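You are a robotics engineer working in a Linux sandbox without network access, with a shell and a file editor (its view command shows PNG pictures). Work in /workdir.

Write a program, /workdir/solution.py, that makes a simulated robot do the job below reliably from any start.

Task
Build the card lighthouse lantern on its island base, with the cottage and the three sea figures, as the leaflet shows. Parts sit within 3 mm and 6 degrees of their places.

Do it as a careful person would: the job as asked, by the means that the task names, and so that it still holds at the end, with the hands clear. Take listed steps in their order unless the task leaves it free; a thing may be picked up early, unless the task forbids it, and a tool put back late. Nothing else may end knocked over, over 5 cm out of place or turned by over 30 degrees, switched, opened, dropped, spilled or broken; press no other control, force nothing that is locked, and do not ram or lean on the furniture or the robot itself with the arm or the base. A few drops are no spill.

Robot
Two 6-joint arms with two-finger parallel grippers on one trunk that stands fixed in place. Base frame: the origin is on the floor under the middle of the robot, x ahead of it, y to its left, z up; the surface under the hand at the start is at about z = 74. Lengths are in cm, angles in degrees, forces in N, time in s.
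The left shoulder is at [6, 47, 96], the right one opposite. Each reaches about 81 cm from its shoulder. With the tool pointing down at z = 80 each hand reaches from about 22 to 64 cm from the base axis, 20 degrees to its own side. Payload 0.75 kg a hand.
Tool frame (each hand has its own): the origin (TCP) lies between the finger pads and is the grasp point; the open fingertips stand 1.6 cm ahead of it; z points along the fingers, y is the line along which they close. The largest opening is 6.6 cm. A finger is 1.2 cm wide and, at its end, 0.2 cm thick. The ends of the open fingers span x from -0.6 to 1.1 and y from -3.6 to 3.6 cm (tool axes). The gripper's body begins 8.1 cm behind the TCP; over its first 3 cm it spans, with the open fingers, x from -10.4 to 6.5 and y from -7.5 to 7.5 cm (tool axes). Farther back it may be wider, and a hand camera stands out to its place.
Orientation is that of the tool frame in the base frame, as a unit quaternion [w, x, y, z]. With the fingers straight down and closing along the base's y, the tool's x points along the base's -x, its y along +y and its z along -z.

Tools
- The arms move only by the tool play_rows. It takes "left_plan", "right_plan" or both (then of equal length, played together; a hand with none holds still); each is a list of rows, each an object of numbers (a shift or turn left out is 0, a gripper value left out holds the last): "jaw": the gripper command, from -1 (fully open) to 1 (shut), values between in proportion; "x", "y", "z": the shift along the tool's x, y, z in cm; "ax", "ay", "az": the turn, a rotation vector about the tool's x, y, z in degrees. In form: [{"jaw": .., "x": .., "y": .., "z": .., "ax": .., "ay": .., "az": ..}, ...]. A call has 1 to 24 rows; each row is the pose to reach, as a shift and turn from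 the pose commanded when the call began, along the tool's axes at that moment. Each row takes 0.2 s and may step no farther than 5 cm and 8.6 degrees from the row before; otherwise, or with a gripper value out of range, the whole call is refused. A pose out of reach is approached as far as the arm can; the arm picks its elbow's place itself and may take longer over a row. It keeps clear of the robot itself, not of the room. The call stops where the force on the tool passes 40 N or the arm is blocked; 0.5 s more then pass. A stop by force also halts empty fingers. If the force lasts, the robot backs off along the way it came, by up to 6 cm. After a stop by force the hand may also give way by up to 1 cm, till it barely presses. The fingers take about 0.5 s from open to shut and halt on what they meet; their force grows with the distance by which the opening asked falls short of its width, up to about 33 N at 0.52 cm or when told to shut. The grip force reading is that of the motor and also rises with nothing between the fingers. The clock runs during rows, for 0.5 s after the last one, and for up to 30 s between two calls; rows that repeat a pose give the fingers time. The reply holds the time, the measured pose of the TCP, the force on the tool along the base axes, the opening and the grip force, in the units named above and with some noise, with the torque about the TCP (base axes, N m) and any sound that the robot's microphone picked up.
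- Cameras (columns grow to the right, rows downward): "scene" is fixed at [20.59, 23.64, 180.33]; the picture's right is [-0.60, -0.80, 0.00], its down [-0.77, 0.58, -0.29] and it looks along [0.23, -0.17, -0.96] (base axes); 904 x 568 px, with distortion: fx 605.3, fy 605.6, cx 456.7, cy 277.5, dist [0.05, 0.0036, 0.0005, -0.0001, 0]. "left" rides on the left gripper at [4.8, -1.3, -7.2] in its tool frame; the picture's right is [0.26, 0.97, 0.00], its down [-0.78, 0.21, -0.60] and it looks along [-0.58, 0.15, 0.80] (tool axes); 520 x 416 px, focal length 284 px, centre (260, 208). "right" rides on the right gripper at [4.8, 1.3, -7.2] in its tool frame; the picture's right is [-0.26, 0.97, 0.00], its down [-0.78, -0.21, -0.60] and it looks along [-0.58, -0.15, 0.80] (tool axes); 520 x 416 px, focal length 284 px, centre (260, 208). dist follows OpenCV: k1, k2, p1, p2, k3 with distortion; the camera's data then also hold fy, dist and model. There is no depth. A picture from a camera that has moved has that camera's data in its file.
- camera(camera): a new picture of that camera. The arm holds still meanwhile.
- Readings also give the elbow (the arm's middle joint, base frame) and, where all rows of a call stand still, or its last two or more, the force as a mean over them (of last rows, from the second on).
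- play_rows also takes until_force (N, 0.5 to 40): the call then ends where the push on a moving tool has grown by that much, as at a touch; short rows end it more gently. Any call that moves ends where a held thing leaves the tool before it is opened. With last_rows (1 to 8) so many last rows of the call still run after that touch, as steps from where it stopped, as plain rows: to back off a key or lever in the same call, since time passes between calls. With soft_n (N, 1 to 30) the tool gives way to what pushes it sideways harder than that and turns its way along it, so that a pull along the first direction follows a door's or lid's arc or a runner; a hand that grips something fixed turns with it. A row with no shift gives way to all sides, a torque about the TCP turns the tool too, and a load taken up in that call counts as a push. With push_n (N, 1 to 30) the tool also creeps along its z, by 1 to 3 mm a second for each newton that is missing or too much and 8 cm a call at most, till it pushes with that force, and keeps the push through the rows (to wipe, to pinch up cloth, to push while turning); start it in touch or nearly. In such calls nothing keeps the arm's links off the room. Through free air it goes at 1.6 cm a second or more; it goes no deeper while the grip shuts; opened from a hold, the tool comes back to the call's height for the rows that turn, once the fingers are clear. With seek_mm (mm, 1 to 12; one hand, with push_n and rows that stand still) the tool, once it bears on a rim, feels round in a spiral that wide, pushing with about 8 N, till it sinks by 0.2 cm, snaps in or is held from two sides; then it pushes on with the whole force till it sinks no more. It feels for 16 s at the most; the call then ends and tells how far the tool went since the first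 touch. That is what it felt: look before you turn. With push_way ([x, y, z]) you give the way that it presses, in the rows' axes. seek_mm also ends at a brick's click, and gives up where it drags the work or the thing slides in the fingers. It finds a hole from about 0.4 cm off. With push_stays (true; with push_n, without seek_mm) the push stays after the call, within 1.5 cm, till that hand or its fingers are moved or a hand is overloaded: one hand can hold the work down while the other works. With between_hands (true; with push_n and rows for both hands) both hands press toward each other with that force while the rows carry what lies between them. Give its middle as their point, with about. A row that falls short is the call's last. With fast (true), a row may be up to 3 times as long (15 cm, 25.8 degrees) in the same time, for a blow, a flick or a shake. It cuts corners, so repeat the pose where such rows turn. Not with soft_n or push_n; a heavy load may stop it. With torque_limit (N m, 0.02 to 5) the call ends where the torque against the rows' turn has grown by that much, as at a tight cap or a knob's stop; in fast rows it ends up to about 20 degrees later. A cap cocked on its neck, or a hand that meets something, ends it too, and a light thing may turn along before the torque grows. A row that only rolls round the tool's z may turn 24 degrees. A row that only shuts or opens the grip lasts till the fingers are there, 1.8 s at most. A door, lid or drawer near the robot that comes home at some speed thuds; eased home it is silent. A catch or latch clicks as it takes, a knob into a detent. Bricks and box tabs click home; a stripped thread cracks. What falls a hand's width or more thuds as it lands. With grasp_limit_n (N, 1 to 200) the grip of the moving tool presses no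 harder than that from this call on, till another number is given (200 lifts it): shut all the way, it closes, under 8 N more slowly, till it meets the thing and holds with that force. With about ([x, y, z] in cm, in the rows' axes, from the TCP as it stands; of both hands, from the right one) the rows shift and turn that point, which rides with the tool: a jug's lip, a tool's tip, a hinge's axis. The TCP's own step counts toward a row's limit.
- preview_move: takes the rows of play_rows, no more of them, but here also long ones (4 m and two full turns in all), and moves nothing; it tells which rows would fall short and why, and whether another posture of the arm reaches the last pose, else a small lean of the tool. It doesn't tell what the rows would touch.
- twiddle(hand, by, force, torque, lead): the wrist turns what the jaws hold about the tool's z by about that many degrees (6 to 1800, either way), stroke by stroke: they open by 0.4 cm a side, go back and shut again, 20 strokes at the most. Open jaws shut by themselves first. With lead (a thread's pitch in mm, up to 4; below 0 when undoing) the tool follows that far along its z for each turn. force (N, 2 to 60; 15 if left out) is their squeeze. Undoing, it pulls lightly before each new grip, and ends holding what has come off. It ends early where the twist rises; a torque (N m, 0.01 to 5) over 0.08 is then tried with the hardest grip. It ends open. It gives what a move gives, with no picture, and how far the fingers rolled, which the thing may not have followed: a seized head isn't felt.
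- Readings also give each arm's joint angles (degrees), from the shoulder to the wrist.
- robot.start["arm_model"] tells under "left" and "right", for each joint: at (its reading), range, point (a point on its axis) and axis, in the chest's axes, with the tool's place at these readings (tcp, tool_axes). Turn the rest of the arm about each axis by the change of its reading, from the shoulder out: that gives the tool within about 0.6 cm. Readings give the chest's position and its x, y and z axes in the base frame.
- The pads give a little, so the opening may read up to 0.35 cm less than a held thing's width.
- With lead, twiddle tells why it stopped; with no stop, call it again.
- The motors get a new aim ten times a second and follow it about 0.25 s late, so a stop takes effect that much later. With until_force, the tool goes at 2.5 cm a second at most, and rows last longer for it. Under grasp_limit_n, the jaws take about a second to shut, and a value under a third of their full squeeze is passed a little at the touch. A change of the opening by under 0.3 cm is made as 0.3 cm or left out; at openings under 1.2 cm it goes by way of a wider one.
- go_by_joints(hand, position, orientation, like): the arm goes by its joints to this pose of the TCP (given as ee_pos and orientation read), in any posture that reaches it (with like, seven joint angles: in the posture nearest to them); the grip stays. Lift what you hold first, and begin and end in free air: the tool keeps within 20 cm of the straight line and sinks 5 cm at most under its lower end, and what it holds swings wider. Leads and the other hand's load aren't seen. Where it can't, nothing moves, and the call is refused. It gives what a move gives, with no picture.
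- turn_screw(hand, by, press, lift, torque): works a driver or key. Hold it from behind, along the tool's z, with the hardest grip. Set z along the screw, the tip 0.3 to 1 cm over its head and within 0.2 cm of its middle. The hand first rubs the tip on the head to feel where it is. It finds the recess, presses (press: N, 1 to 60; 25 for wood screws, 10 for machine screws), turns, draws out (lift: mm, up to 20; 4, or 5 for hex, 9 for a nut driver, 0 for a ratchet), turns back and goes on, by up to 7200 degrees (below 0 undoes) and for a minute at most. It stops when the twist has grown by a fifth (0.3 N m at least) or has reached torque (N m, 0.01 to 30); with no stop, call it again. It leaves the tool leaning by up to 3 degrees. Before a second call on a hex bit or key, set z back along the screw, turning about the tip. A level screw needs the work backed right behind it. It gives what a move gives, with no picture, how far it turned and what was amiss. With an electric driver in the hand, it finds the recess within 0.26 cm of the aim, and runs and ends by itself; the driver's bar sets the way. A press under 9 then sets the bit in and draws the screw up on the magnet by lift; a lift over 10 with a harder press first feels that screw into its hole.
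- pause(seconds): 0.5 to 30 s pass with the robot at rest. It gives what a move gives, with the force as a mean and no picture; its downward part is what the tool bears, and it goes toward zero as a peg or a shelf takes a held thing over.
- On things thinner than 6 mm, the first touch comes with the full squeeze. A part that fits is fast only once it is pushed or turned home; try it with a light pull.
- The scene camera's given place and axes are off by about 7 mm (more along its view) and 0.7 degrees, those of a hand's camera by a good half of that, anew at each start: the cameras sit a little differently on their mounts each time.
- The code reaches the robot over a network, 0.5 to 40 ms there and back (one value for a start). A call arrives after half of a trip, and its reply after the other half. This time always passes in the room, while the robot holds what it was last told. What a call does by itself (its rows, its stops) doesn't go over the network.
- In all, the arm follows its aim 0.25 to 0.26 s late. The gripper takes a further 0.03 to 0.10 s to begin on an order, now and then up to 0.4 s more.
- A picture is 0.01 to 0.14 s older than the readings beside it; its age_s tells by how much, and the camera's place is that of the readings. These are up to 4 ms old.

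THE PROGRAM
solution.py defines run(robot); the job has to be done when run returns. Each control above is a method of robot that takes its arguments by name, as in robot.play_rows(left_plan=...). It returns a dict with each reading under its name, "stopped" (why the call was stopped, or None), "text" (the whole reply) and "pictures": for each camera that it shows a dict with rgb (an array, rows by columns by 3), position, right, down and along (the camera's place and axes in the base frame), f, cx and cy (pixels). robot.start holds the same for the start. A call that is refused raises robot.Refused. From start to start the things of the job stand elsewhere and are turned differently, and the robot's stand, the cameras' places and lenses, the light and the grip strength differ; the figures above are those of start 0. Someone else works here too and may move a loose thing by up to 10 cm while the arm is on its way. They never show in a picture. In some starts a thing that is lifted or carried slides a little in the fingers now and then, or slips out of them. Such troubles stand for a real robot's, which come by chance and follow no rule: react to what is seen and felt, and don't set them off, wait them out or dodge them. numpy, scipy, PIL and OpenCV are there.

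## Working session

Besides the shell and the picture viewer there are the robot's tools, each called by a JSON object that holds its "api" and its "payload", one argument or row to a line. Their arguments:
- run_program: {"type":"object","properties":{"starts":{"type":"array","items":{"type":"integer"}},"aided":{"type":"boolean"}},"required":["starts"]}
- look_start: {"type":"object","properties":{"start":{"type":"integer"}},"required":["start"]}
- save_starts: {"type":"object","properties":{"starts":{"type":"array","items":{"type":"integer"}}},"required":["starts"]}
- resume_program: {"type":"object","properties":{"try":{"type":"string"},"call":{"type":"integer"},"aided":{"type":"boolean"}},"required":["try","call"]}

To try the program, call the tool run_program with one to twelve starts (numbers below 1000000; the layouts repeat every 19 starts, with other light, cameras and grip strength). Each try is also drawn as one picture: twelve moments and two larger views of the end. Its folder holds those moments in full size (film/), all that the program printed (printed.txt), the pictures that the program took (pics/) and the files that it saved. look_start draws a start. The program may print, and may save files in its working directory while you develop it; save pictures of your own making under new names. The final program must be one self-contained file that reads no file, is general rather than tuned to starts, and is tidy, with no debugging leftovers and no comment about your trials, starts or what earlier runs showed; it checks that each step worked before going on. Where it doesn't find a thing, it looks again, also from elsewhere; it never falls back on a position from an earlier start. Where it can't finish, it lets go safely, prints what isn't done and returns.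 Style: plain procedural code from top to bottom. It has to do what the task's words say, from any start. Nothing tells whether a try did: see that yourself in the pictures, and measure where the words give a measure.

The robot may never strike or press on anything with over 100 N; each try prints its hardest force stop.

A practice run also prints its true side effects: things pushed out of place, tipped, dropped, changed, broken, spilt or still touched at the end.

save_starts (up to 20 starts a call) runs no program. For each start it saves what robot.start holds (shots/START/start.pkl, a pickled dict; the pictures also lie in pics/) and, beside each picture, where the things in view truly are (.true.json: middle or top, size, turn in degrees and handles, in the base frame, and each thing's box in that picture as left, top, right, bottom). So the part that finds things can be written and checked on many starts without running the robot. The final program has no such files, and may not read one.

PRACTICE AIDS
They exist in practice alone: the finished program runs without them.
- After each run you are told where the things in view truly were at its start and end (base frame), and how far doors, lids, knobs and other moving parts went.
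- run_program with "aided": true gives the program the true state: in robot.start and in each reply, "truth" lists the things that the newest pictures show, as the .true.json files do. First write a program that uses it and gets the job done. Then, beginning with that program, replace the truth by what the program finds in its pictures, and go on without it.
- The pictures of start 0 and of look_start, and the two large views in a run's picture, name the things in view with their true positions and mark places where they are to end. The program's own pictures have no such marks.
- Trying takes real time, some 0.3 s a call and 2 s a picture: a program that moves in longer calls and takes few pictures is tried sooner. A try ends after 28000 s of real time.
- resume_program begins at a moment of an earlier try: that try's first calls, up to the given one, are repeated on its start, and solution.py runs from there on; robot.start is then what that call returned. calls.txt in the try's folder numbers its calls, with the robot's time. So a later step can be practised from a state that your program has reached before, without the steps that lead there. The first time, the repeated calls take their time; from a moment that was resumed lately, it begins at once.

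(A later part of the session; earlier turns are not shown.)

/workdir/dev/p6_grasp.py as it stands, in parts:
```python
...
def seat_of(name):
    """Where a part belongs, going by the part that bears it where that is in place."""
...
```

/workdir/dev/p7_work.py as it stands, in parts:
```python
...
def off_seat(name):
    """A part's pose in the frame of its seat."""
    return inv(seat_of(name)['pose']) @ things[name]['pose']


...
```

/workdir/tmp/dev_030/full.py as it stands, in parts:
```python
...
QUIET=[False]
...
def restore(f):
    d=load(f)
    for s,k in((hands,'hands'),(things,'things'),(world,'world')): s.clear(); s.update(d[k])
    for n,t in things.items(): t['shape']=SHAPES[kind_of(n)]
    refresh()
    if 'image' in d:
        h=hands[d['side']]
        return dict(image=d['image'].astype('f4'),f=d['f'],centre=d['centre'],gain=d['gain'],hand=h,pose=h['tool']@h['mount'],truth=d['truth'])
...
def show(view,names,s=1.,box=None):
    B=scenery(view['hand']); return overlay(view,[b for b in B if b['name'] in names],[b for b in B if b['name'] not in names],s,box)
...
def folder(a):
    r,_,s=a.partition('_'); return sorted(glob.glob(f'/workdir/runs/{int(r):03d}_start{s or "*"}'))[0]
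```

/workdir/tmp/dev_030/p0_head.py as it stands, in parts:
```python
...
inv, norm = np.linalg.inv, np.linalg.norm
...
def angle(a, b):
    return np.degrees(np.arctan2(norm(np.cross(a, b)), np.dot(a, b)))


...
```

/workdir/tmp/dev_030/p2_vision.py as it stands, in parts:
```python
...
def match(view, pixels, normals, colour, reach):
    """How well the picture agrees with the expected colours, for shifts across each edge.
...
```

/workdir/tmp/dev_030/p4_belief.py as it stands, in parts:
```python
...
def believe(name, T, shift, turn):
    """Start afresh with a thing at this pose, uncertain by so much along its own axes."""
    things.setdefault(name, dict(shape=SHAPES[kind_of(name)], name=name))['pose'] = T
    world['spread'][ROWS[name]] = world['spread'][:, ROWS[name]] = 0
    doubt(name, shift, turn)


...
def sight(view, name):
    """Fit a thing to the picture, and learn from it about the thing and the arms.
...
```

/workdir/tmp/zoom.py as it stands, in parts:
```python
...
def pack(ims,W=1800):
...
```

```bash
cd /workdir; cat dev/p4_belief.py
```

```text
# ---------------------------------------------------------------- what is where

CARDS = ('gable', 'wall', 'whale', 'seahorse', 'boat')
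ROUND = ('drum1', 'drum2', 'drum3', 'drum4', 'drum5', 'gallery', 'light', 'glazing', 'dome')
LATTICED = ('gallery', 'glazing')
GABLES, WALLS = ('gable a', 'gable b'), ('wall a', 'wall b')
STEPS = GABLES + WALLS + ('roof',) + ROUND + CARDS[2:]

# One covariance, world['spread'], covers the poses of all things and the errors of both arms: offsets of the joints,
# a shift on the tool, a shift at the base, and a shift and turn that change with the posture.
ARM_DOUBT = np.repeat([1.3, .15, .3, .07, .25], [6, 3, 3, 3, 3])
ARM_JITTER = np.repeat([0, .012, .04], [12, 3, 3])
ROWS = {name: slice(36 + 6 * k, 42 + 6 * k) for k, name in enumerate(('island',) + STEPS)}
ROWS.update(left=slice(0, 18), right=slice(18, 36))


def kind_of(name):
    return name.split()[0]


def middle(name):
    return apply(things[name]['pose'], things[name]['shape']['centre'])


def believe(name, T, shift, turn):
    """Start afresh with a thing at this pose, uncertain by so much along its own axes."""
    things.setdefault(name, dict(shape=SHAPES[kind_of(name)], name=name))['pose'] = T
    world['spread'][ROWS[name]] = world['spread'][:, ROWS[name]] = 0
    doubt(name, shift, turn)


def forget(name):
    """Strike out a thing that is not where it was believed to be; the search for it begins there."""
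    note('FORGET', name, middle(name), truth(name))  #DBG
    world['leads'].append(middle(name) * (1, 1, 0) + MAT * Z)
    del things[name]


def doubt(name, shift, turn):
    world['spread'][ROWS[name], ROWS[name]] += spread_of(shift, turn)


def doubt_grip(hand, scale=1):
    """A held part may have slid and turned between the pads, but hardly across them."""
    across = (.025, .6) if kind_of(hand['load']) in CARDS else (.04, 1.5)
    spread = spread_of((.12 * scale, across[0], .12 * scale), (across[1], 2.5 * scale, across[1]))
    H = np.kron(np.eye(2), hand['grip'][:3, :3].T) @ about(CONTACT, hand['grip'][:3, 3])
    world['spread'][ROWS[hand['load']], ROWS[hand['load']]] += H @ spread @ H.T


def floor(points):
    """The height of the table, the mat or the island at these points."""
    if 'island' not in things:
        return np.full(np.shape(points)[:-1], MAT)
    x, y, _ = np.moveaxis(apply(inv(things['island']['pose']), points), -1, 0)
    on_mat = (MAT_EDGES[0] < x) & (x < MAT_EDGES[1]) & (MAT_EDGES[2] < y) & (y < MAT_EDGES[3])
    return np.where(on_mat, MAT, TABLE) + DECK * ((abs(x) < ISLAND[0]) & (abs(y) < ISLAND[1]))


def ground(points):
    """The height that a hand has to keep above: that of the floor, the leaning leaflet or the robot's beam."""
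    height = np.where(np.asarray(points)[..., 0] < BEAM['front'], BEAM['top'], floor(points))
    if 'island' not in things:
        return height
    x, y, _ = np.moveaxis(apply(inv(things['island']['pose']), points), -1, 0)
    slope = np.clip((x - LEAFLET['x']) / LEAFLET['dx'], 0, 1) * (LEAFLET['z1'] - LEAFLET['z0'])
    return height + slope * ((LEAFLET['y0'] < y) & (y < LEAFLET['y1']))


def afloat(kind, T):
    """How far a thing at this pose is above the nearest of the floors that may lie under its middle."""
    floors = floor(apply(T, SHAPES[kind]['centre']) + np.r_[np.eye(3), -np.eye(3)] / 2)
    return min(apply(T, SHAPES[kind]['points'])[:, 2].min() - floors, key=abs)


def gripper(T, opening):
    return [body(SHAPES[part + side], T @ pose(sign * opening / 2 * Y))
            for part in ('finger_', 'knuckle_') for side, sign in (('a', 1), ('b', -1))]


def holder_of(kind):
    return 'long_holder' if kind == 'wall' else 'holder'


def holders():
    """The card holders as (kind, pose, the card that stands in it)."""
    return [(holder_of(kind_of(name)), thing['pose'], name) for name, thing in things.items() if thing.get('racked')
            ] + world['empty holders']


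def furniture():
    bodies = [body(SHAPES['table'], pose())] + [body(SHAPES[kind], T, name) for kind, T, name in holders()]
    if 'island' in things:
        T = things['island']['pose']
        bodies += [body(SHAPES['mat'], T, 'island'), body(SHAPES['leaflet'], T)]
    return bodies


def scenery(hand, tool=None):
    """All that this hand's camera may show."""
    far = other(hand)
    return (list(things.values()) + furniture() + gripper(hand['tool'] if tool is None else tool, hand['opening'])
            + gripper(far['tool'], far['opening']) + [body(SHAPES['palm'], far['tool'])])


def find_mount(hand, view):
    """Correct the camera's place on the hand by the outline of the fingers."""
    grey = dict(view, image=np.repeat(view['image'].max(-1, keepdims=True), 3, -1), pose=hand['mount'])
    fingers = gripper(pose(), hand['opening'])
    found = fit(grey, fingers[:2], fingers[2:], hand['mount'][:3, 3], hand['mount_spread'])
    if found['share'] > .6:
        hand['mount'] = inv(found['motion']) @ hand['mount']
        hand['mount_spread'] = found['spread'] + spread_of(.01, .02)
    note('mount', hand['side'], found['share'], found['step'])  #DBG


def snap(hand):
    """Take a picture. The arm's errors change with its posture, so they are less sure than at the last one."""
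    view = view_of(world['robot'].camera(camera=hand['side'])['pictures'][hand['side']])
    if hand['opening'] > 6.4 and hand['mount_spread'][0, 0] > .02 ** 2:
        find_mount(hand, view)
    for arm in hands.values():
        kept = np.r_[np.ones(12), np.full(6, np.exp(-norm(arm['q'] - arm['seen_at']) / 60))]
        rows = ROWS[arm['side']]
        arm['error'] *= kept
        arm['seen_at'] = arm['q']
        world['spread'][rows] *= kept[:, None]
        world['spread'][:, rows] *= kept
        world['spread'][rows, rows] += np.diag((1 - kept ** 2) * ARM_DOUBT ** 2 + ARM_JITTER ** 2)
    refresh()
    view.update(pose=hand['tool'] @ hand['mount'], hand=hand)
    expose(view, scenery(hand))
    keep(view)  #DBG
    return view


def influence(name, hand, pivot):
    """How each unknown moves a thing, about the pivot, against the camera of a hand."""
    H = np.zeros((6, len(world['spread'])))
    T = things[name]['pose']
    H[:, ROWS[name]] = about(T[:3, 3], pivot) @ np.kron(np.eye(2), T[:3, :3])
    for arm in hands.values():
        share = (arm['load'] == name) - (arm is hand)
        H[:, ROWS[arm['side']]] = share * about(arm['tool'][:3, 3], pivot) @ misreading(arm, arm['q'])
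    return H


def correct(change):
    for hand in hands.values():
        hand['error'] = hand['error'] + change[ROWS[hand['side']]]
        if hand['load']:
            hand['grip'] = hand['grip'] @ pose(*np.split(change[ROWS[hand['load']]], 2))
    for name, thing in things.items():
        thing['pose'] = thing['pose'] @ pose(*np.split(change[ROWS[name]], 2))
    refresh()


def learn(H, information, pull, bias):
    """A step of the Kalman filter over all things and both arms, with the measurement in information form."""
    gain = world['spread'] @ H.T @ inv(np.eye(6) + information @ (bias + H @ world['spread'] @ H.T))
    world['spread'] -= gain @ information @ H @ world['spread']
    world['spread'] = (world['spread'] + world['spread'].T) / 2
    correct(gain @ pull)


def pin(name, T, shift, turn):
    """Learn that a thing rests at this pose, give or take so much along its own axes."""
    offset, information = inv(things[name]['pose']) @ T, inv(spread_of(shift, turn))
    learn(np.eye(len(world['spread']))[ROWS[name]], information,
          information @ np.r_[offset[:3, 3], turn_of(offset)], np.zeros((6, 6)))


def settle(name):
    """Learn that a loose part rests on the floor."""
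    T, H = things[name]['pose'], np.zeros((6, len(world['spread'])))
    H[:, ROWS[name]] = about(T[:3, 3], middle(name)) @ np.kron(np.eye(2), T[:3, :3])
    information = np.diag([0, 0, .12 ** -2, 0, 0, 0])
    learn(H, information, -afloat(kind_of(name), T) * information[2], np.zeros((6, 6)))


def sight(view, name):
    """Fit a thing to the picture, and learn from it about the thing and the arms.

    Returns whether it is there, or None if the picture can't show it.
    """
    hand, pivot = view['hand'], middle(name)
    view['pose'] = hand['tool'] @ hand['mount']
    bodies = scenery(hand)
    movers, others = [b for b in bodies if b['name'] == name], [b for b in bodies if b['name'] != name]
    visible = len(outline(view, movers, others, 4, PROFILE[::5])[0])
    if visible < 14:
        return None
    H = influence(name, hand, pivot)
    expected = H @ world['spread'] @ H.T
    spread = 2.5 * expected + spread_of(.04, .2)
    ray = pivot - view['pose'][:3, 3]
    lever = np.radians(things[name]['shape']['radius'] / 2)
    blur = np.sqrt(np.trace(spread[:3, :3]) + np.trace(spread[3:, 3:]) * lever ** 2)
    found = fit(view, movers, others, pivot, spread, blur * view['f'] / norm(ray) > 4)
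    note('  sight', hand['side'], name, found['share'], found['count'], found['step'], 'sd', np.sqrt(np.diag(expected)))  #DBG
    surprise = found['step'] @ np.linalg.solve(4 * expected + spread_of(.12, 1.5), found['step'])
    if found['share'] < (.45 if name in LATTICED else .6) or found['count'] < 12 or surprise > 14:
        if surprise > 14: note('  SURPRISE', name, surprise)  #DBG
        return False if visible >= 30 else None
    information = inv(found['spread'])
    bias = spread_of(.012, .08 if name == 'island' else .3)
    bias[:3, :3] += np.outer(ray, ray) * (.001 if name == 'island' else .004) ** 2
    learn(H, information - inv(spread), information @ found['step'], bias)
    view['pose'] = hand['tool'] @ hand['mount']
    return True


def confirm(views, name):
    """Whether the pictures show a thing at or near the pose believed, or None if they can't tell.

    If one of them speaks against it, poses farther off are tried, and kept if more pictures bear them out.
    """
    verdicts = [sight(view, name) for view in views]
    if False in verdicts:
        before = [(entry, dict(entry)) for entry in (world, *hands.values(), *things.values())]
        world['spread'] = world['spread'].copy()
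        doubt(name, .3, 6)
        again = [sight(views[k], name) for k in np.argsort([verdict is not False for verdict in verdicts])]
        note('  wider', name, verdicts, again)  #DBG
        if again.count(True) > verdicts.count(True):
            return True
        for entry, old in before:
            entry.update(old)
    return True if True in verdicts else False if False in verdicts else None


def look(hand):
    """A picture, with the camera's pose corrected by the island where that shows."""
    view = snap(hand)
    if 'island' in things:
        sight(view, 'island')
    return view


# ---------------------------------------------------------------- searching

MARKS = dict(navy=('gallery', 'glazing', 'roof'), red=('drum1', 'drum3', 'drum5', 'dome'), gable=('gable',),
             whale=('whale',), amber=('seahorse',), wall=('wall', 'boat'), white=('drum2', 'drum4'), yellow=('light',))
PLAIN = ('table', 'mat', 'tan', 'finger', 'sand')


def from_above(view, height, step):
    """A grid over the bench at some height, which of its points the picture shows, their pixels and their colours."""
    grid = np.stack(np.meshgrid(np.arange(20, 86, step), np.arange(-58, 62, step), [height]), -1)[:, :, 0]
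    pixels, depth = project(view, grid)
    near = in_frame(view, pixels, 2) & (depth > 3) & (norm(grid - view['pose'][:3, 3], axis=-1) < 52)
    return grid, near, pixels, sample(cv2.GaussianBlur(view['image'], (0, 0), .8), pixels)


def peaks(grid, values, least, apart):
    places = []
    while values.max() > least and len(places) < 7:
        places.append(grid.reshape(-1, 3)[values.argmax()])
        values[norm(grid - places[-1], axis=-1) < apart] = 0
    return places


def patches(view, paint):
    """Places on the bench, the boldest first, where a paint shows that no known thing accounts for."""
    grid, near, pixels, colours = from_above(view, MAT + 1.8, .25)
    seen = tint(colours[near] / view['gain'])
    miss = norm(seen[:, None] - tint(COLOURS[[PAINT_NAMES.index(p) for p in (paint,) + PLAIN]] * .8), axis=-1)
    near[near] = (miss.argmin(1) == 0) & (miss[:, 0] < .12 + .25 * norm(tint(np.float32(PAINT[paint]))[:2]))
    around = np.array([[0, 0], [3, 0], [-3, 0], [0, 3], [0, -3]])
    shown = cast(view, pixels[near][:, None] + around, scenery(view['hand']))[2]
    near[near] = np.isin(shown, [PAINT_NAMES.index(p) for p in ('table', 'mat', 'wood')]).all(1)
    blur, apart = (16, 12) if paint == 'sea' else (4.5, 4)
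    return peaks(grid, cv2.GaussianBlur(near.astype(np.float32), (0, 0), blur), .1, apart)


def discs(view):
    """Places under circles as wide as a drum's top. A white drum has little colour to tell it from the table."""
    step, height = .15, DRUM['height'] + DRUM['spigot']
    grid, near, _, colours = from_above(view, TABLE + height, step)
    dy, dx = np.gradient(np.log(colours + 12) @ OPPONENT, axis=(0, 1))
    grain = ((dx + 1j * dy) ** 2).sum(-1)
    grain *= near / (abs(grain) + 1e-4)
    offsets = step * (np.arange(-20, 21) + 1j * np.arange(-20, 21)[:, None])
    rim = (1.6 < abs(offsets)) & (abs(offsets) < 2.9)
    radial = rim * np.exp(2j * np.angle(offsets)) / rim.sum()
    roundness = sum(cv2.filter2D(part(grain), -1, part(radial)) for part in (np.real, np.imag))
    return [top - height / 2 * Z for top in peaks(grid, roundness, .42, 4)]


def screened(point):
    """Whether a point is so far under the leaflet or the robot's beam that no part can be there."""
    return ground(point + np.outer((-1.5, 1.5), Y)).max() > floor(point) + 3


def attitudes(kind, tumbled):
    """The ways in which a kind of thing may rest: its turn, and how unsure that is."""
    if kind in CARDS:
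        return [(pose(turn=turn_of(things['island']['pose'])), (1, 1.5, 5))]
    if kind == 'roof':
        return [(pose(turn=yaw * Z), (4, 4, 12)) for yaw in range(0, 180, 30)]
    if not tumbled:
        return [(pose(), (9, 9, .5))]
    return [(pose(turn=yaw * Z) @ pose(turn=tilt * Y), (12, 12, 16))
            for tilt, count in ((28, 4), (90, 8), (180, 1)) for yaw in np.arange(count) * 360 / count]


def identify(view, kinds, place, tumbled):
    """The kind of thing, and the pose, that account best for a patch of paint. A close call scores nothing."""
    bodies, results = scenery(view['hand']), []
    for kind in kinds:
        shape = SHAPES[kind]
        for T, turn in attitudes(kind, tumbled):
            height = floor(place) + shape['centre'][2] * T[2, 2] - apply(T, shape['points'])[:, 2].min()
            ray = place - view['pose'][:3, 3]
            pivot = place + ray * (height - place[2]) / ray[2]
            T = pose(pivot - apply(T, shape['centre'])) @ T
            for spread in (spread_of((1.1, 1.1, .3), turn), spread_of((.3, .3, .25), np.divide(turn, 2))):
                movers = [body(shape, T)] + [body(SHAPES[holder_of(kind)], T)] * (kind in CARDS)
                found = fit(view, movers, bodies, apply(T, shape['centre']), spread)
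                T = found['motion'] @ T
                if found['share'] < .25:
                    break
            score = found['share'] * found['count'] / (found['count'] + 10) / (1 + (afloat(kind, T) / 2.2) ** 4)
            results.append((score, kind, T))
    score, kind, T = max(results, key=lambda result: result[0])
    rival = max((result[0] for result in results if result[1] != kind), default=0)
    note('  identify', place, tumbled, kind, score, rival)  #DBG
    return score * (score > rival + .12), kind, T


def missing():
    return [name for name in ('island',) + STEPS if name not in things]


def overlaps(kind, T):
    """Whether a thing of this kind at pose T would stand in a known part or in the leaflet."""
    centre = apply(T, SHAPES[kind]['centre'])
    distances = [norm((apply(things[name]['pose'], things[name]['shape']['points'][::7]) - centre)[:, :2], axis=1).min()
                 for name in things if name != 'island']
    return min(distances, default=np.inf) < (2.5 if kind in CARDS else 1) or screened(centre)


def island_fits(view):
    """Poses of the island and its mat that suit the patches of sea in a picture, with their scores."""
    others = gripper(view['hand']['tool'], view['hand']['opening']) + [body(SHAPES['table'], pose(-5 * Z))]
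    for place in patches(view, 'sea')[:3]:
        for yaw, along in ((0, 0), (0, -6), (0, 6), (30, 0), (-30, 0)):
            T = pose((*place[:2], MAT), yaw * Z) @ pose((3, along, 0))
            for shift, turn in (((3, 3, .6), (1.5, 1.5, 12)), (1, 3), (.4, 1.5)):
                movers = [body(SHAPES[kind], T) for kind in ('island', 'mat')]
                found = fit(view, movers, others, T[:3, 3], spread_of(shift, turn))
                T = found['motion'] @ T
                if found['share'] < .2:
                    break
            note('  island', found['share'], found['count'], T[:3, 3], turn_of(T))  #DBG
            yield found['share'] * found['count'] / (found['count'] + 30), T


def find_island(view):
    """The island lies level on the mat, so any other tilt or height of it in a picture is the arm's error."""
    T = next((T for score, T in island_fits(view) if score > .6), None)
    if T is not None:
        believe('island', pose((*T[:2, 3], MAT), heading(T[:, 0]) * Z), (3, 3, .01), (.03, .03, 6))
        level_pose, information = things['island']['pose'], inv(spread_of(.2, .7))
        learn(influence('island', view['hand'], level_pose[:3, 3]), information, information @ gap(T, level_pose),
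              np.zeros((6, 6)))
        sight(view, 'island')
        expose(view, scenery(view['hand']))


def discover(view, tumbled=False):
    """Search a picture for the things that are still missing."""
    if 'island' not in things:
        find_island(view)
    for paint, kinds in MARKS.items():
        if 'island' not in things or not any(kind_of(name) in kinds for name in missing()):
            continue
        for place in (discs(view) if paint == 'white' and not tumbled else []) + patches(view, paint):
            explained = cast(view, project(view, place[None])[0], list(things.values()))[3][0] >= 0
            if explained or screened(place) or (kinds[0] in CARDS and ground(place) != MAT and place[1] > 0):
                continue
            score, kind, T = identify(view, kinds, place, tumbled and kinds[0] in ROUND)
            if score < .55 or overlaps(kind, T):
                continue
            names = [name for name in STEPS if kind_of(name) == kind]
            name = min(names, key=lambda n: things[n]['score'] if n in things else 0)
            if name in things and things[name]['score'] > score - .05:
                continue
            believe(name, T, *(((.3, .3, .05), (.5, 1, 2)) if kind in CARDS else (.35, 4)))
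            things[name].update(score=score, racked=kind in CARDS)
            sight(view, name)
            if kind not in CARDS:
                settle(name)


def loose():
    """The parts that lie about."""
    held = [hand['load'] for hand in hands.values()]
    return [name for name in STEPS if name in things and name not in held and not things[name].get('seated')]


def vanished(view, name):
    """Whether a picture shows the bare bench where a thing should be."""
    bodies, points = scenery(view['hand']), apply(things[name]['pose'], things[name]['shape']['points'][::3])
    pixels = project(view, .8 * points[:, None] + .2 * middle(name))[0]
    there, gone = (tint(cast(view, pixels, shown)[1]) for shown in (bodies, [b for b in bodies if b['name'] != name]))
    seen = tint(sample(view['image'], pixels))
    telling = in_frame(view, pixels, 3) & (norm(there - gone, axis=-1) > .15)
    votes = (norm(seen - gone, axis=-1) < norm(seen - there, axis=-1))[telling]
    note('  vanished', name, len(votes), votes.mean() if len(votes) else None)  #DBG
    return len(votes) > 20 and votes.mean() > .7


def review(view):
    """Check that the loose parts in a picture are still there, and look for any that aren't."""
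    for name in loose():
        if norm(middle(name) - view['pose'][:3, 3]) < 36 and confirm([view], name) is False and vanished(view, name):
            forget(name)
    discover(view)
```

```bash
cd /workdir; export OMP_NUM_THREADS=1; cat tmp/sheet.py | head -40; python tmp/sheet.py 32_152 1.0 36-39
```

```text
import sys; sys.path.insert(0,'/workdir/dev')
from full import *
# sheet.py run scale n1 n2 ... (a-b ranges)
d=folder(sys.argv[1]); ns=[]
for a in sys.argv[3:]:
    ns+=list(range(int(a.split('-')[0]),int(a.split('-')[-1])+1))
cv2.imwrite('/workdir/tmp/a.png',pack([raw(f'{d}/s{n:03d}.pk',float(sys.argv[2])) for n in ns if os.path.exists(f'{d}/s{n:03d}.pk')],1600))
```

View /workdir/tmp/a.png

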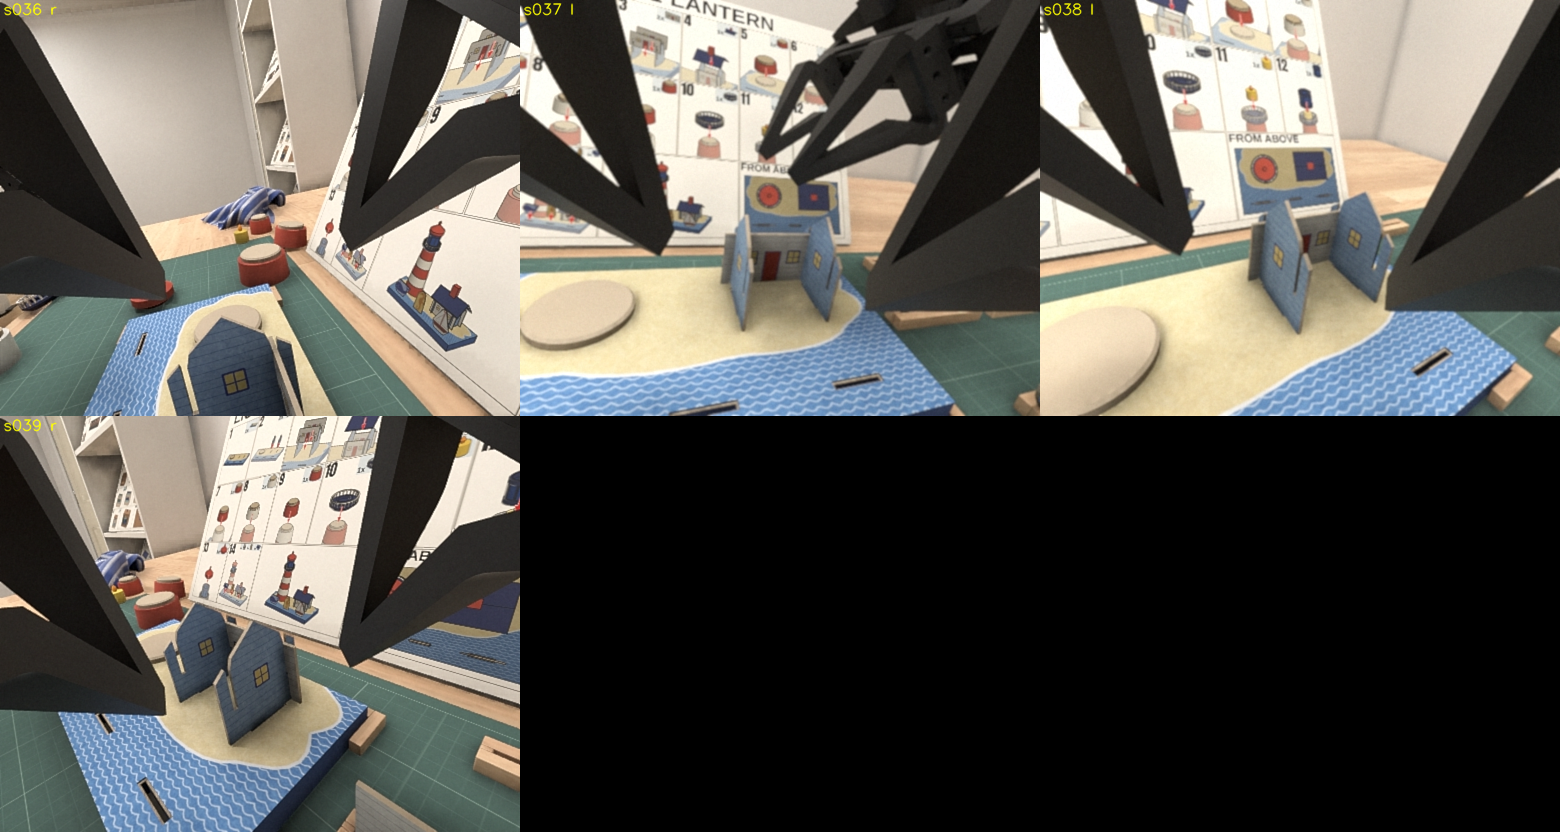

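```bash
cd /workdir; cat dev/full.py | head -80; grep -h -E "  left wall" runs/02[5-9]*/log.txt runs/03*/log.txt | sed 's/.*left wall/wall/' | awk '{print}' | python -c "
import sys,re
import numpy as np
rows=[]
for l in sys.stdin:
    m=re.match(r'wall (.) (\w+) \[(.*?)\] ([\d.]+) (.*)',l)
    o=np.array(m[3].split(),float)
    rows.append((np.linalg.norm(o),l.strip()))
rows.sort(reverse=True)
print(len(rows))
for r in rows[:30]: print('%.2f'%r[0],r[1])
"
```

```text
# dev loader: whole program without hooks; restore() a saved state
import os,sys,pickle,json,time,glob
sys.path.insert(0,'/workdir/dev'); sys.path.insert(0,'/workdir/tmp')
import build
from zoom import pack,load
QUIET=[False]
def _fmt(x):
    if isinstance(x,(float,np.floating)): return f'{x:.2f}'
    if isinstance(x,np.ndarray): return '['+' '.join(f'{v:.2f}' for v in x.ravel())+']'
    return str(x)
def note(*a):
    if not QUIET[0]: print(*map(_fmt,a))
def keep(v): pass
def truth(n): return None
exec(compile(build.source(main=None,hooks=False),'sol','exec'))
np.set_printoptions(precision=2,suppress=True,linewidth=170)
def restore(f):
    d=load(f)
    for s,k in((hands,'hands'),(things,'things'),(world,'world')): s.clear(); s.update(d[k])
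    for n,t in things.items(): t['shape']=SHAPES[kind_of(n)]
    refresh()
    if 'image' in d:
        h=hands[d['side']]
        return dict(image=d['image'].astype('f4'),f=d['f'],centre=d['centre'],gain=d['gain'],hand=h,pose=h['tool']@h['mount'],truth=d['truth'])
def upright(im): return np.ascontiguousarray(im[::-1,::-1]) if im.shape[1]/im.shape[0]==1.25 else im
def overlay(view,movers,others,s=1.,box=None,reach=2.5):
    im=cv2.resize(view['image'][:,:,::-1].astype('u1'),None,fx=s,fy=s,interpolation=cv2.INTER_CUBIC)
    pts,n,off,g,w=edge_offsets(view,movers,others,reach,3)
    for p,o,gg in zip(project(view,pts)[0],off,g):
        col=(0,255,0) if gg>.3 and abs(o)<1.2 else (0,0,255)
        cv2.circle(im,tuple(int(v) for v in ((p+.5)*s-.5)*16),int(16*(.6+s/8)),col,-1,cv2.LINE_AA,4)
    if box is not None:
        if box is True:
            px=project(view,pts)[0]; box=(*(px.min(0)-12),*(px.max(0)+12)) if len(px) else (0,0,50,50)
        x0,y0,x1,y1=[max(0,int(v*s)) for v in box]; im=im[y0:y1,x0:x1]
    return np.ascontiguousarray(im[::-1,::-1]) if view['image'].shape[1]==520 else im
def show(view,names,s=1.,box=None):
    B=scenery(view['hand']); return overlay(view,[b for b in B if b['name'] in names],[b for b in B if b['name'] not in names],s,box)
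def render(view,bodies):
    h,w=view['image'].shape[:2]; out=[]
    for y in range(0,h,16):
        out.append(cast(view,np.stack(np.meshgrid(np.arange(w)*1.,np.arange(y,min(h,y+16))*1.),-1),bodies)[1])
    return upright(np.vstack(out)[:,:,::-1].astype('u1'))
def label(im,t): im=np.ascontiguousarray(im); cv2.putText(im,str(t),(3,14),0,.5,(0,255,255),1,cv2.LINE_AA); return im
def raw(f,s=1.):
    return label(cv2.resize(upright(load(f)['image'][:,:,::-1]),None,fx=s,fy=s,interpolation=cv2.INTER_AREA if s<1 else cv2.INTER_CUBIC),os.path.basename(f)[:-3]+' '+load(f)['side'][0])
def folder(a):
    r,_,s=a.partition('_'); return sorted(glob.glob(f'/workdir/runs/{int(r):03d}_start{s or "*"}'))[0]
106
13.33 wall b True [0.03 -13.24 -1.57] 0.02 ([53.0, -15.4, 76.9], -90.0, 90)
13.30 wall b True [-0.01 -13.21 -1.58] 1.52 ([53.0, -15.4, 76.9], -90.0, 90)
13.30 wall b True [0.04 -13.21 -1.56] 0.15 ([53.0, -15.4, 76.9], -90.0, 90)
13.27 wall b True [0.03 -13.18 -1.54] 0.65 ([53.0, -15.3, 76.9], -90.0, 90)
13.25 wall b True [0.03 -13.16 -1.58] 0.23 ([53.0, -15.3, 76.9], -90.0, 90)
13.25 wall b True [0.00 -13.16 -1.57] 0.33 ([53.0, -15.3, 76.9], -90.0, 90)
0.55 wall a True [0.51 -0.16 -0.12] 5.49 ([56.9, -2.2, 78.5], -90.0, 91)
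0.53 wall a True [0.49 -0.17 -0.09] 5.19 ([56.9, -2.2, 78.5], -90.0, 91)
0.42 wall a True [0.40 -0.12 -0.07] 4.20 ([56.9, -2.2, 78.5], -90.0, 91)
0.37 wall a True [0.21 0.19 0.24] 0.70 ([57.5, -2.4, 78.5], -105.0, 90)
0.37 wall a True [0.20 0.19 0.24] 0.69 ([57.5, -2.4, 78.5], -105.0, 90)
0.34 wall a True [0.19 0.18 0.22] 1.01 ([57.5, -2.4, 78.5], -105.0, 90)
0.21 wall a True [0.18 -0.10 0.04] 1.62 ([57.0, -7.2, 78.5], -89.0, 92)
0.19 wall a True [0.18 -0.06 -0.01] 1.48 ([56.9, -7.2, 78.5], -90.0, 92)
0.19 wall a True [0.18 0.05 0.01] 0.77 ([52.0, -12.1, 78.5], 90.0, 90)
0.18 wall a True [0.15 -0.10 -0.01] 0.67 ([56.9, -7.2, 78.5], -90.0, 91)
0.18 wall a True [0.17 -0.06 -0.00] 0.57 ([57.0, -7.2, 78.5], 90.0, 90)
0.18 wall a True [0.12 -0.13 -0.02] 0.61 ([56.9, -2.2, 78.5], -90.0, 90)
0.18 wall b True [-0.15 0.03 0.09] 1.77 ([53.0, -2.2, 78.5], -90.0, 90)
0.17 wall a True [0.15 -0.07 -0.03] 0.33 ([56.9, -7.2, 78.5], -90.0, 90)
0.17 wall a True [0.16 -0.05 0.00] 0.47 ([56.9, -2.3, 78.5], -90.0, 91)
0.16 wall a True [0.16 0.03 0.00] 0.52 ([52.0, -12.1, 78.5], 90.0, 90)
0.16 wall a True [0.10 -0.11 -0.06] 0.41 ([56.9, -7.3, 78.5], -89.0, 91)
0.16 wall a True [0.13 -0.09 0.01] 0.30 ([56.9, -2.2, 78.5], -90.0, 90)
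0.16 wall a True [0.12 -0.10 -0.00] 0.15 ([56.9, -2.2, 78.5], -90.0, 90)
0.15 wall a True [0.13 -0.08 -0.01] 0.20 ([57.0, -7.2, 78.5], -90.0, 90)
0.15 wall a True [0.10 -0.11 0.01] 0.32 ([56.9, -7.3, 78.5], -91.0, 90)
0.15 wall b True [-0.12 0.08 0.03] 0.37 ([52.9, -7.0, 78.5], -90.0, 90)
0.14 wall b True [-0.12 0.08 0.01] 0.35 ([52.9, -7.0, 78.5], -90.0, 90)
0.14 wall a True [0.13 -0.06 -0.01] 0.49 ([57.0, -7.2, 78.5], 90.0, 90)
```

```bash
cd /workdir; awk '/PLAN glazing/{f=1} f' runs/032_start168/log.txt | grep -v -E "travel|steer|ease|identify|sight (left|right) island" | head -120 | cut -c1-170
```

```text
544|756|1375 PLAN glazing 0.41 left 40.00 True [54.71 3.68 90.39]
548|768|1381 PIC 145 left [1.18 1.14 1.19]
548|768|1381   sight left glazing 0.79 228 [-0.00 0.03 -0.00 -0.25 0.19 0.20] sd [0.05 0.06 0.05 0.22 0.23 1.15]
548|768|1382   sight left glazing 0.79 230 [0.00 0.01 0.01 -0.15 0.15 0.13] sd [0.02 0.03 0.03 0.18 0.19 1.04]
548|768|1382   sight left dome 0.89 92 [-0.01 -0.00 0.03 0.04 0.08 -0.06] sd [0.02 0.04 0.04 0.57 0.25 1.19]
552|773|1385 PIC 146 left [1.11 1.08 1.13]
552|773|1385   sight left glazing 0.70 210 [-0.01 0.01 0.00 0.09 0.12 -0.07] sd [0.03 0.03 0.03 0.17 0.18 0.95]
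552|773|1385   sight left glazing 0.70 208 [-0.00 0.00 0.00 0.07 0.08 -0.06] sd [0.02 0.02 0.02 0.15 0.16 0.86]
552|773|1385   sight left dome 0.89 103 [-0.01 -0.00 0.02 0.02 0.04 0.02] sd [0.02 0.03 0.03 0.57 0.24 1.19]
553|774|1386    descent [-0.08 0.01 -0.14]
554|775|1387    descent [-0.11 -0.11 0.03]
555|776|1387    descent [-0.13 -0.14 0.04]
556|776|1388    descent [-0.10 0.01 -0.17]
557|777|1388    descent [-0.13 0.01 0.07]
557|777|1388   grasp miss [-0.13 0.01 0.07 0.02 -0.61 -0.75] ([46.5, 24.8, 76.9], -117.0, 0)
558|780|1391   gripped glazing 3.79
560|787|1398   watch 1.28 [-3.98 -9.63 7.63] 1
565|792|1404 PIC 147 left [0.99 0.95 0.98]
566|792|1405 PIC 148 right [0.97 0.93 0.95]
566|792|1405   sight left gallery 0.70 74 [-0.02 -0.03 -0.04 -0.01 0.00 0.04] sd [0.06 0.07 0.07 0.17 0.21 0.61]
567|792|1406 PIC 149 left [1.02 0.98 1.02]
568|792|1407 PIC 150 right [0.96 0.92 0.94]
568|792|1407   sight left light 0.75 48 [-0.02 0.01 0.05 0.04 0.01 0.09] sd [0.05 0.04 0.05 0.21 0.24 2.65]
568|792|1407   sight right light 0.92 89 [-0.00 0.01 0.01 0.01 -0.00 0.03] sd [0.03 0.04 0.03 0.20 0.20 2.52]
568|792|1407   sight left gallery 0.72 78 [0.01 -0.01 -0.03 -0.01 0.02 -0.00] sd [0.04 0.03 0.04 0.16 0.19 0.60]
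568|792|1408   sight right gallery 0.79 265 [0.00 -0.02 -0.01 0.01 -0.02 0.04] sd [0.02 0.03 0.02 0.14 0.15 0.58]
568|792|1409   sight left glazing 0.60 216 [0.07 -0.08 -0.50 1.91 1.92 0.23] sd [0.16 0.16 0.17 2.95 2.91 2.14]
568|792|1409   sight right glazing 0.66 171 [-0.00 -0.03 0.01 0.15 -0.00 0.04] sd [0.05 0.05 0.05 0.39 0.39 1.75]
568|792|1409   seen glazing [0.26 -0.20 -1.03] [-3.66 -4.28 -0.37] ([54.8, 4.3, 96.9], -30.0, 3)
576|803|1422 TEXT ['stopped (left hand): the held thing left the tool; the commanded pose is now the measured one']
576|803|1422 STOPPED left t: 802.6
left_ee_pos: [54.43, 5.35, 100.7]
left_orientation: [0.346, 0.377, 0.85, -0.123]
left_ft_force: [1.2, -1.5, 0.2]
left_torque: [-0.02, 0.04, 0.0]
left_opening: 2.61
left_gripper_force: 0.1
left_joint angles: [39.9, 30.7, 0.0, 65.9, 3.7, 40.4, -9.8]
left_elbow: [21.69, 33.91, 118.8]
right_ee_pos: [51.04, -5.16, 98.44]
right_orientation: [0.257, -0.599, 0.738, 0.172]
right_ft_force: [-3.3, -1.2, -0.7]
right_torque: [0.03, -0.17, -0.1]
right_opening: 6.55
right_gripper_force: 0.0
right_joint angles: [36.3, 34.1, 0.0, 61.5, 24.9, 56.7, -50.6]
right_elbow: [23.5, -34.11, 117.49]
chest position: [-0.02, 0.0, 95.99]
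chest axes: [[1.0, 0.0, 0.0], [0.0, 1.0, 0.0], [0.0, 0.0, 1.0]]
stopped (left hand): the held thing left the tool; the commanded pose is now the measured one
576|803|1422 TROUBLE the left hand was stopped: stopped (left hand): the held thing left the tool; the commanded pose is now the measured one
581|809|1426 PIC 151 left [1.08 1.04 1.08]
582|809|1427 PIC 152 right [0.91 0.87 0.89]
582|809|1428   sight left glazing 0.07 13 [-1.17 -1.35 -0.62 10.57 3.58 -0.14] sd [0.57 0.57 0.50 8.01 8.01 8.18]
582|809|1428   sight right glazing 0.42 122 [-0.23 -0.37 -2.08 2.05 1.60 -1.24] sd [0.57 0.57 0.50 8.01 8.01 8.18]
582|809|1429   sight left glazing 0.06 12 [-1.96 -0.26 0.36 10.28 6.94 -0.68] sd [0.68 0.68 0.59 10.00 10.01 10.14]
582|809|1430   sight right glazing 0.45 130 [-0.22 -0.33 -2.09 1.99 1.50 -0.16] sd [0.68 0.68 0.58 10.00 10.00 10.14]
582|809|1430   wider glazing [False, False] [False, True]
582|809|1431 PLAN glazing 0.42 left 40.00 True [54.70 3.67 90.39]
585|813|1434 PIC 153 left [1.05 1.01 1.04]
585|813|1435   sight left glazing 0.20 55 [-0.12 -0.15 0.03 -0.32 -0.93 3.03] sd [0.10 0.20 0.09 0.59 0.74 6.15]
585|813|1436   sight left glazing 0.23 64 [-0.18 -0.15 0.03 -0.11 -2.30 -0.13] sd [0.38 0.42 0.31 6.03 6.04 8.59]
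585|813|1436   wider glazing [False] [False]
585|813|1436 FORGET glazing [54.84 3.79 95.61] ([54.9, 4.2, 92.5], -34.0, 0)
585|813|1436 TROUBLE things by the glazing are not where they were
587|816|1437 PIC 154 left [1.15 1.11 1.15]
589|818|1439 PIC 155 left [1.06 1.02 1.07]
592|823|1443 PIC 156 left [1.08 1.04 1.08]
594|825|1446 PIC 157 left [1.09 1.07 1.11]
594|825|1447   sight left dome 0.92 140 [-0.04 0.02 -0.02 -0.13 0.02 -0.01] sd [0.04 0.04 0.05 0.57 0.24 1.19]
596|830|1450 PIC 158 left [1.08 1.06 1.10]
598|836|1454 PIC 159 left [1.16 1.14 1.18]
601|852|1480 PIC 160 right [1.00 0.96 0.98]
601|852|1480   sight right whale 0.87 195 [-0.05 -0.00 -0.02 0.01 -0.20 -0.03] sd [0.04 0.03 0.05 0.24 0.23 0.25]
603|854|1482 PIC 161 right [1.13 1.12 1.14]
603|854|1483   sight right whale 0.99 171 [-0.02 -0.00 -0.03 0.06 -0.06 -0.08] sd [0.04 0.03 0.04 0.23 0.21 0.21]
603|854|1483   sight right seahorse 0.94 226 [0.01 -0.00 -0.01 0.03 -0.19 0.10] sd [0.04 0.02 0.05 0.21 0.24 0.32]
603|854|1483   sight right boat 0.97 184 [-0.02 -0.01 -0.01 -0.06 0.02 -0.13] sd [0.03 0.03 0.05 0.34 0.46 0.54]
605|860|1486 PIC 162 right [0.99 0.94 0.95]
605|860|1486   sight right whale 0.91 65 [0.01 0.04 0.02 0.04 0.13 -0.05] sd [0.05 0.05 0.07 0.25 0.23 0.23]
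605|860|1486   sight right seahorse 0.89 117 [0.01 0.01 0.02 0.05 -0.03 -0.06] sd [0.03 0.03 0.06 0.23 0.24 0.32]
605|860|1487   sight right boat 0.99 131 [0.04 0.05 -0.03 -0.18 0.50 0.42] sd [0.03 0.03 0.06 0.32 0.37 0.42]
607|864|1489 PIC 163 right [1.14 1.10 1.10]
610|868|1493 PIC 164 left [1.15 1.11 1.16]
612|871|1495 PIC 165 left [1.27 1.23 1.28]
612|871|1495   sight left dome 0.92 147 [-0.01 -0.02 -0.03 -0.10 0.07 -0.07] sd [0.03 0.05 0.05 0.55 0.24 1.15]
614|876|1499 PIC 166 left [1.21 1.18 1.23]
616|880|1502 PIC 167 left [1.23 1.22 1.27]
618|913|1638 PIC 168 left [1.06 1.02 1.06]
620|915|1640 PIC 169 left [1.20 1.17 1.22]
623|949|1730 PIC 170 right [1.07 1.01 1.03]
623|949|1730   sight right whale 0.88 157 [-0.02 -0.03 -0.01 -0.08 -0.22 0.04] sd [0.04 0.03 0.04 0.23 0.21 0.21]
623|949|1730   sight right seahorse 0.84 166 [0.02 0.01 -0.04 -0.19 -0.23 0.01] sd [0.03 0.02 0.05 0.21 0.21 0.28]
625|952|1732 PIC 171 right [1.13 1.11 1.13]
625|952|1733   sight right dome 0.85 76 [-0.01 -0.06 -0.09 0.02 -0.12 0.11] sd [0.04 0.04 0.05 0.52 0.22 1.08]
625|952|1733   sight right whale 0.91 95 [-0.04 0.04 -0.07 -0.03 0.03 -0.05] sd [0.03 0.02 0.04 0.21 0.18 0.18]
625|952|1733   sight right boat 0.93 171 [0.02 0.02 -0.03 -0.20 -0.16 -0.37] sd [0.03 0.03 0.04 0.26 0.28 0.35]
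627|958|1737 PIC 172 right [1.06 1.01 1.02]
627|958|1737   sight right whale 0.81 119 [0.00 -0.01 0.01 0.05 -0.17 -0.08] sd [0.04 0.06 0.08 0.26 0.25 0.21]
627|958|1737   sight right seahorse 0.87 31 [-0.01 -0.01 -0.01 -0.04 0.03 -0.00] sd [0.03 0.03 0.06 0.23 0.24 0.26]
627|958|1737   sight right boat 0.97 122 [0.01 0.03 0.00 -0.02 0.14 0.14] sd [0.02 0.04 0.05 0.27 0.29 0.31]
629|962|1740 PIC 173 right [1.05 1.01 1.02]
629|962|1740   sight right whale 1.00 19 [-0.04 0.02 0.08 0.14 0.06 0.01] sd [0.07 0.04 0.08 0.26 0.22 0.19]
631|965|1742 PIC 174 right [0.86 0.82 0.84]
633|968|1745 PIC 175 right [1.02 0.97 0.98]
636|973|1749 PIC 176 left [1.11 1.07 1.12]
636|973|1749   sight left dome 0.90 167 [-0.05 0.01 -0.05 -0.09 -0.05 0.14] sd [0.03 0.05 0.05 0.51 0.23 1.06]
638|978|1752 PIC 177 left [1.11 1.08 1.13]
638|978|1753   sight left dome 0.93 155 [0.00 -0.05 0.08 0.00 -0.02 0.03] sd [0.05 0.07 0.06 0.51 0.21 1.04]
640|983|1755 PIC 178 left [1.15 1.15 1.20]
642|1017|1855 PIC 179 left [1.25 1.23 1.28]
644|1026|1866 PIC 180 left [1.15 1.13 1.17]
647|1060|2017 PIC 181 right [1.17 1.12 1.15]
647|1060|2017   sight right whale 0.96 214 [-0.02 -0.06 -0.02 0.02 -0.12 0.04] sd [0.03 0.03 0.04 0.20 0.18 0.18]
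649|1065|2020 PIC 182 right [1.16 1.13 1.16]
649|1065|2021   sight right whale 0.95 158 [0.01 -0.03 -0.02 0.01 -0.04 0.03] sd [0.05 0.05 0.04 0.20 0.18 0.18]
649|1065|2021   sight right boat 0.93 179 [0.03 0.02 -0.03 -0.05 0.00 -0.15] sd [0.05 0.04 0.04 0.24 0.23 0.27]
651|1070|2024 PIC 183 right [1.13 1.12 1.15]
651|1070|2024   sight right seahorse 0.92 94 [-0.00 0.00 0.02 0.03 0.06 0.00] sd [0.04 0.07 0.04 0.18 0.21 0.24]
653|1075|2027 PIC 184 right [0.95 0.90 0.90]
```

```bash
cd /workdir; export OMP_NUM_THREADS=1; cat > tmp/rw.py <<'E'
import sys; sys.path.insert(0,'/workdir/dev')
from full import *
d=folder('32_152'); ims=[]
for n in (36,37,38,39):
    v=restore(f'{d}/s{n:03d}.pk')
    believe('wall a',seat_of('wall a')['pose'],.15,3)
    QUIET[0]=True
    sight(v,'island'); sight(v,'gable a'); sight(v,'gable b')
    QUIET[0]=False
    print(n, sight(v,'wall a'), off_seat('wall a')[:3,3], angle(off_seat('wall a')[:3,2],Z))
    ims.append(show(v,['wall a'],4,True))
cv2.imwrite('/workdir/tmp/a.png',pack(ims,1600))
E
python tmp/rw.py
```

```text
  sight right wall a 0.65 30 [0.01 0.02 0.07 -0.00 2.37 0.47] sd [0.18 0.18 0.15 3.00 3.00 3.00]
36 True [-0.06  0.02  0.05] 2.1283898705189097
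  sight left wall a 0.65 59 [0.07 -0.06 0.00 0.23 -0.23 1.54] sd [0.18 0.18 0.15 3.00 3.00 3.00]
37 True [ 0.05 -0.04  0.02] 0.23440268965801328
  sight left wall a 0.82 82 [0.13 -0.07 0.00 -0.09 -2.14 0.32] sd [0.18 0.18 0.15 3.00 3.00 3.00]
38 True [ 0.15 -0.03  0.03] 2.0304168613898703
  sight right wall a 0.88 50 [0.10 -0.04 0.05 0.67 -1.26 0.57] sd [0.18 0.18 0.15 3.00 3.00 3.00]
39 True [ 0.13 -0.03  0.05] 1.2110072046981237
```

View /workdir/tmp/a.png

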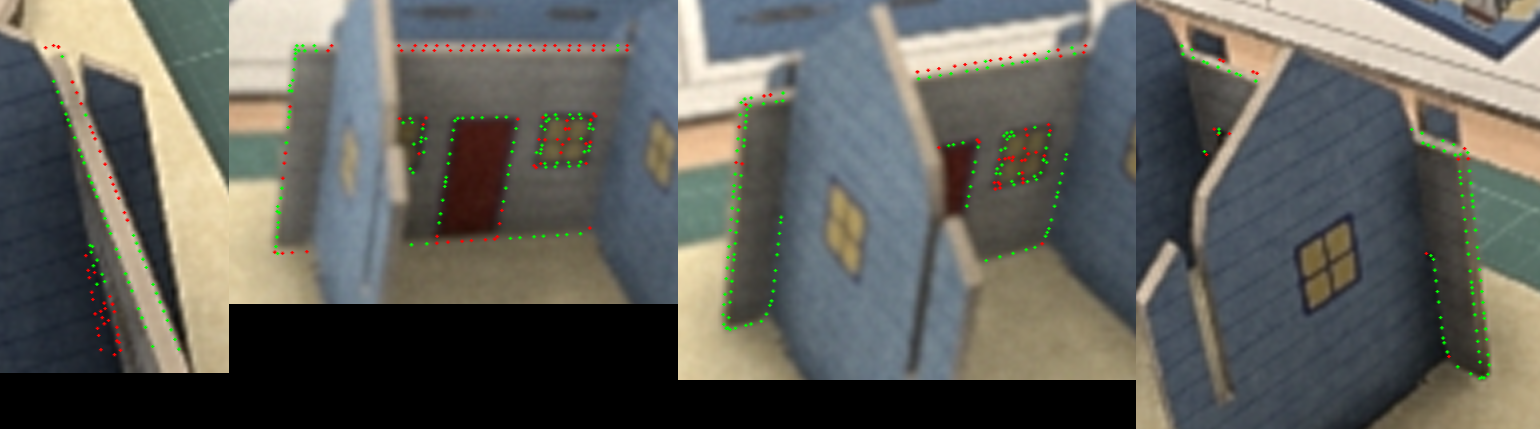

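```bash
cd /workdir; export OMP_NUM_THREADS=1; grep -n -B14 -A22 "left wall a True \[0.21 0.19" runs/030_start57/log.txt | grep -E "PIC|wall a" | cut -c1-150; cat dev/hooks.py
```

```text
494-230|320|766   sight right wall a 0.43 6 [-0.00 -0.00 0.00 0.10 -0.04 -0.39] sd [0.18 0.19 0.15 3.00 3.00 3.00]
495-230|320|767   sight left wall a 0.70 72 [0.26 0.17 0.23 -0.13 0.54 -8.47] sd [0.18 0.18 0.15 3.00 3.00 3.00]
496-230|320|767   left wall a True [0.19 0.18 0.22] 1.01 ([57.5, -2.4, 78.5], -105.0, 90)
499-233|326|770 PIC 44 left [1.02 0.97 0.96]
503-233|326|770   sight left wall a 0.78 66 [0.03 -0.01 0.01 0.03 -0.43 -0.65] sd [0.10 0.09 0.08 0.95 1.42 1.18]
504:233|326|770   left wall a True [0.21 0.19 0.24] 0.70 ([57.5, -2.4, 78.5], -105.0, 90)
507-236|332|774 PIC 45 right [1.00 1.00 1.03]
511-236|332|775   sight right wall a 0.20 13 [0.03 -0.03 -0.02 0.10 -0.08 -0.42] sd [0.09 0.07 0.06 0.66 1.06 0.96]
512-236|332|775   sight right wall a 0.39 25 [0.34 -0.04 0.42 -2.02 -7.92 -2.98] sd [0.38 0.37 0.31 6.04 6.09 6.08]
513-236|332|775   wider wall a [False] [False]
514-236|332|775   left wall a True [0.20 0.19 0.24] 0.69 ([57.5, -2.4, 78.5], -105.0, 90)
516-236|332|775 PLAN wall a inf left 60.00 True [56.28 -2.37 76.47]
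518-236|332|776 PLAN wall a inf left 60.00 True [56.28 -2.37 76.47]
520-236|332|776 PLAN wall a inf left 60.00 True [56.28 -2.37 76.47]
522-236|332|776 PLAN wall a inf left 60.00 True [56.28 -2.37 76.47]
524-236|332|777 PLAN wall a inf left 60.00 True [56.28 -2.37 76.47]
526-236|332|777 PLAN wall a inf left 60.00 True [56.28 -2.37 76.47]


import pickle as _pk, time as _tm, os as _os
_D = dict(n=0, t0=_tm.time(), t=0, truth={}, calls=0, log=None)
_NAME={'widest tower drum':'drum1','wide tower drum':'drum2','medium tower drum':'drum3','narrow tower drum':'drum4','narrowest tower drum':'drum5','tower gallery':'gallery','battery tea light':'light','lantern glazing':'glazing','lantern dome':'dome','cottage roof':'roof','cottage gable':'gable','cottage wall':'wall','whale figure':'whale','seahorse figure':'seahorse','boat figure':'boat'}
def _fmt(x):
    if isinstance(x, (float, np.floating)): return f'{x:.2f}'
    if isinstance(x, np.ndarray): return '[' + ' '.join(f'{v:.2f}' for v in x.ravel()) + ']'
    return str(x)
def note(*a):
    print(f"{_D['calls']}|{_D['t']:.0f}|{_tm.time()-_D['t0']:.0f}", *map(_fmt, a), file=_D['log'], flush=True)
def state():
    return dict(hands={s: {k: (v.copy() if isinstance(v, np.ndarray) else v) for k, v in h.items() if k != 'lens'} for s, h in hands.items()},
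                things={n: {k: v for k, v in t.items() if k != 'shape'} for n, t in things.items()},
                world=_pk.loads(_pk.dumps({k: v for k, v in world.items() if k != 'robot'})))
def keep(view):
    _D['n'] += 1
    note('PIC', _D['n'], view['hand']['side'], view['gain'])
    _pk.dump(dict(state(), image=view['image'].astype('u1'), side=view['hand']['side'], f=view['f'], centre=view['centre'], gain=view['gain'], truth=_D['truth']), open(f"s{_D['n']:03d}.pk", 'wb'))
def truth(name):
    c = [t for t in _D['truth'] or [] if _NAME.get(t['name']) == kind_of(name)]
    if not c or name not in things: return None
    t = min(c, key=lambda t: norm(middle(name) - t['centre']))
    return t['centre'], t['yaw'], t['tilt']
class _Spy:
    def __init__(self, robot): self.r = robot; self.start = robot.start; self.Refused = robot.Refused; _D['truth'] = robot.start.get('truth')
    def __getattr__(self, k):
        def call(**kw):
            r = getattr(self.r, k)(**kw); _D['calls'] += 1; _D['t'] = r.get('t', _D['t']); _D['truth'] = r.get('truth', _D['truth']); _D['last'] = r
            if k == 'camera' and _D['n'] == 2: note('CAMKEYS', list(r), r['text'][:300])
            extra = [l for l in r['text'].split('\n') if any(w in l.lower() for w in ('sound', 'heard', 'short', 'left the', 'microphone'))]
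            if extra: note('TEXT', extra)
            return r
        return call
_run = run
def run(robot):
    _D.update(log=open('log.txt', 'w'), t0=_tm.time(), n=0, calls=0)
    try:
        _run(_Spy(robot))
    finally:
        note('END'); _pk.dump(state(), open('end.pk', 'wb'))
```

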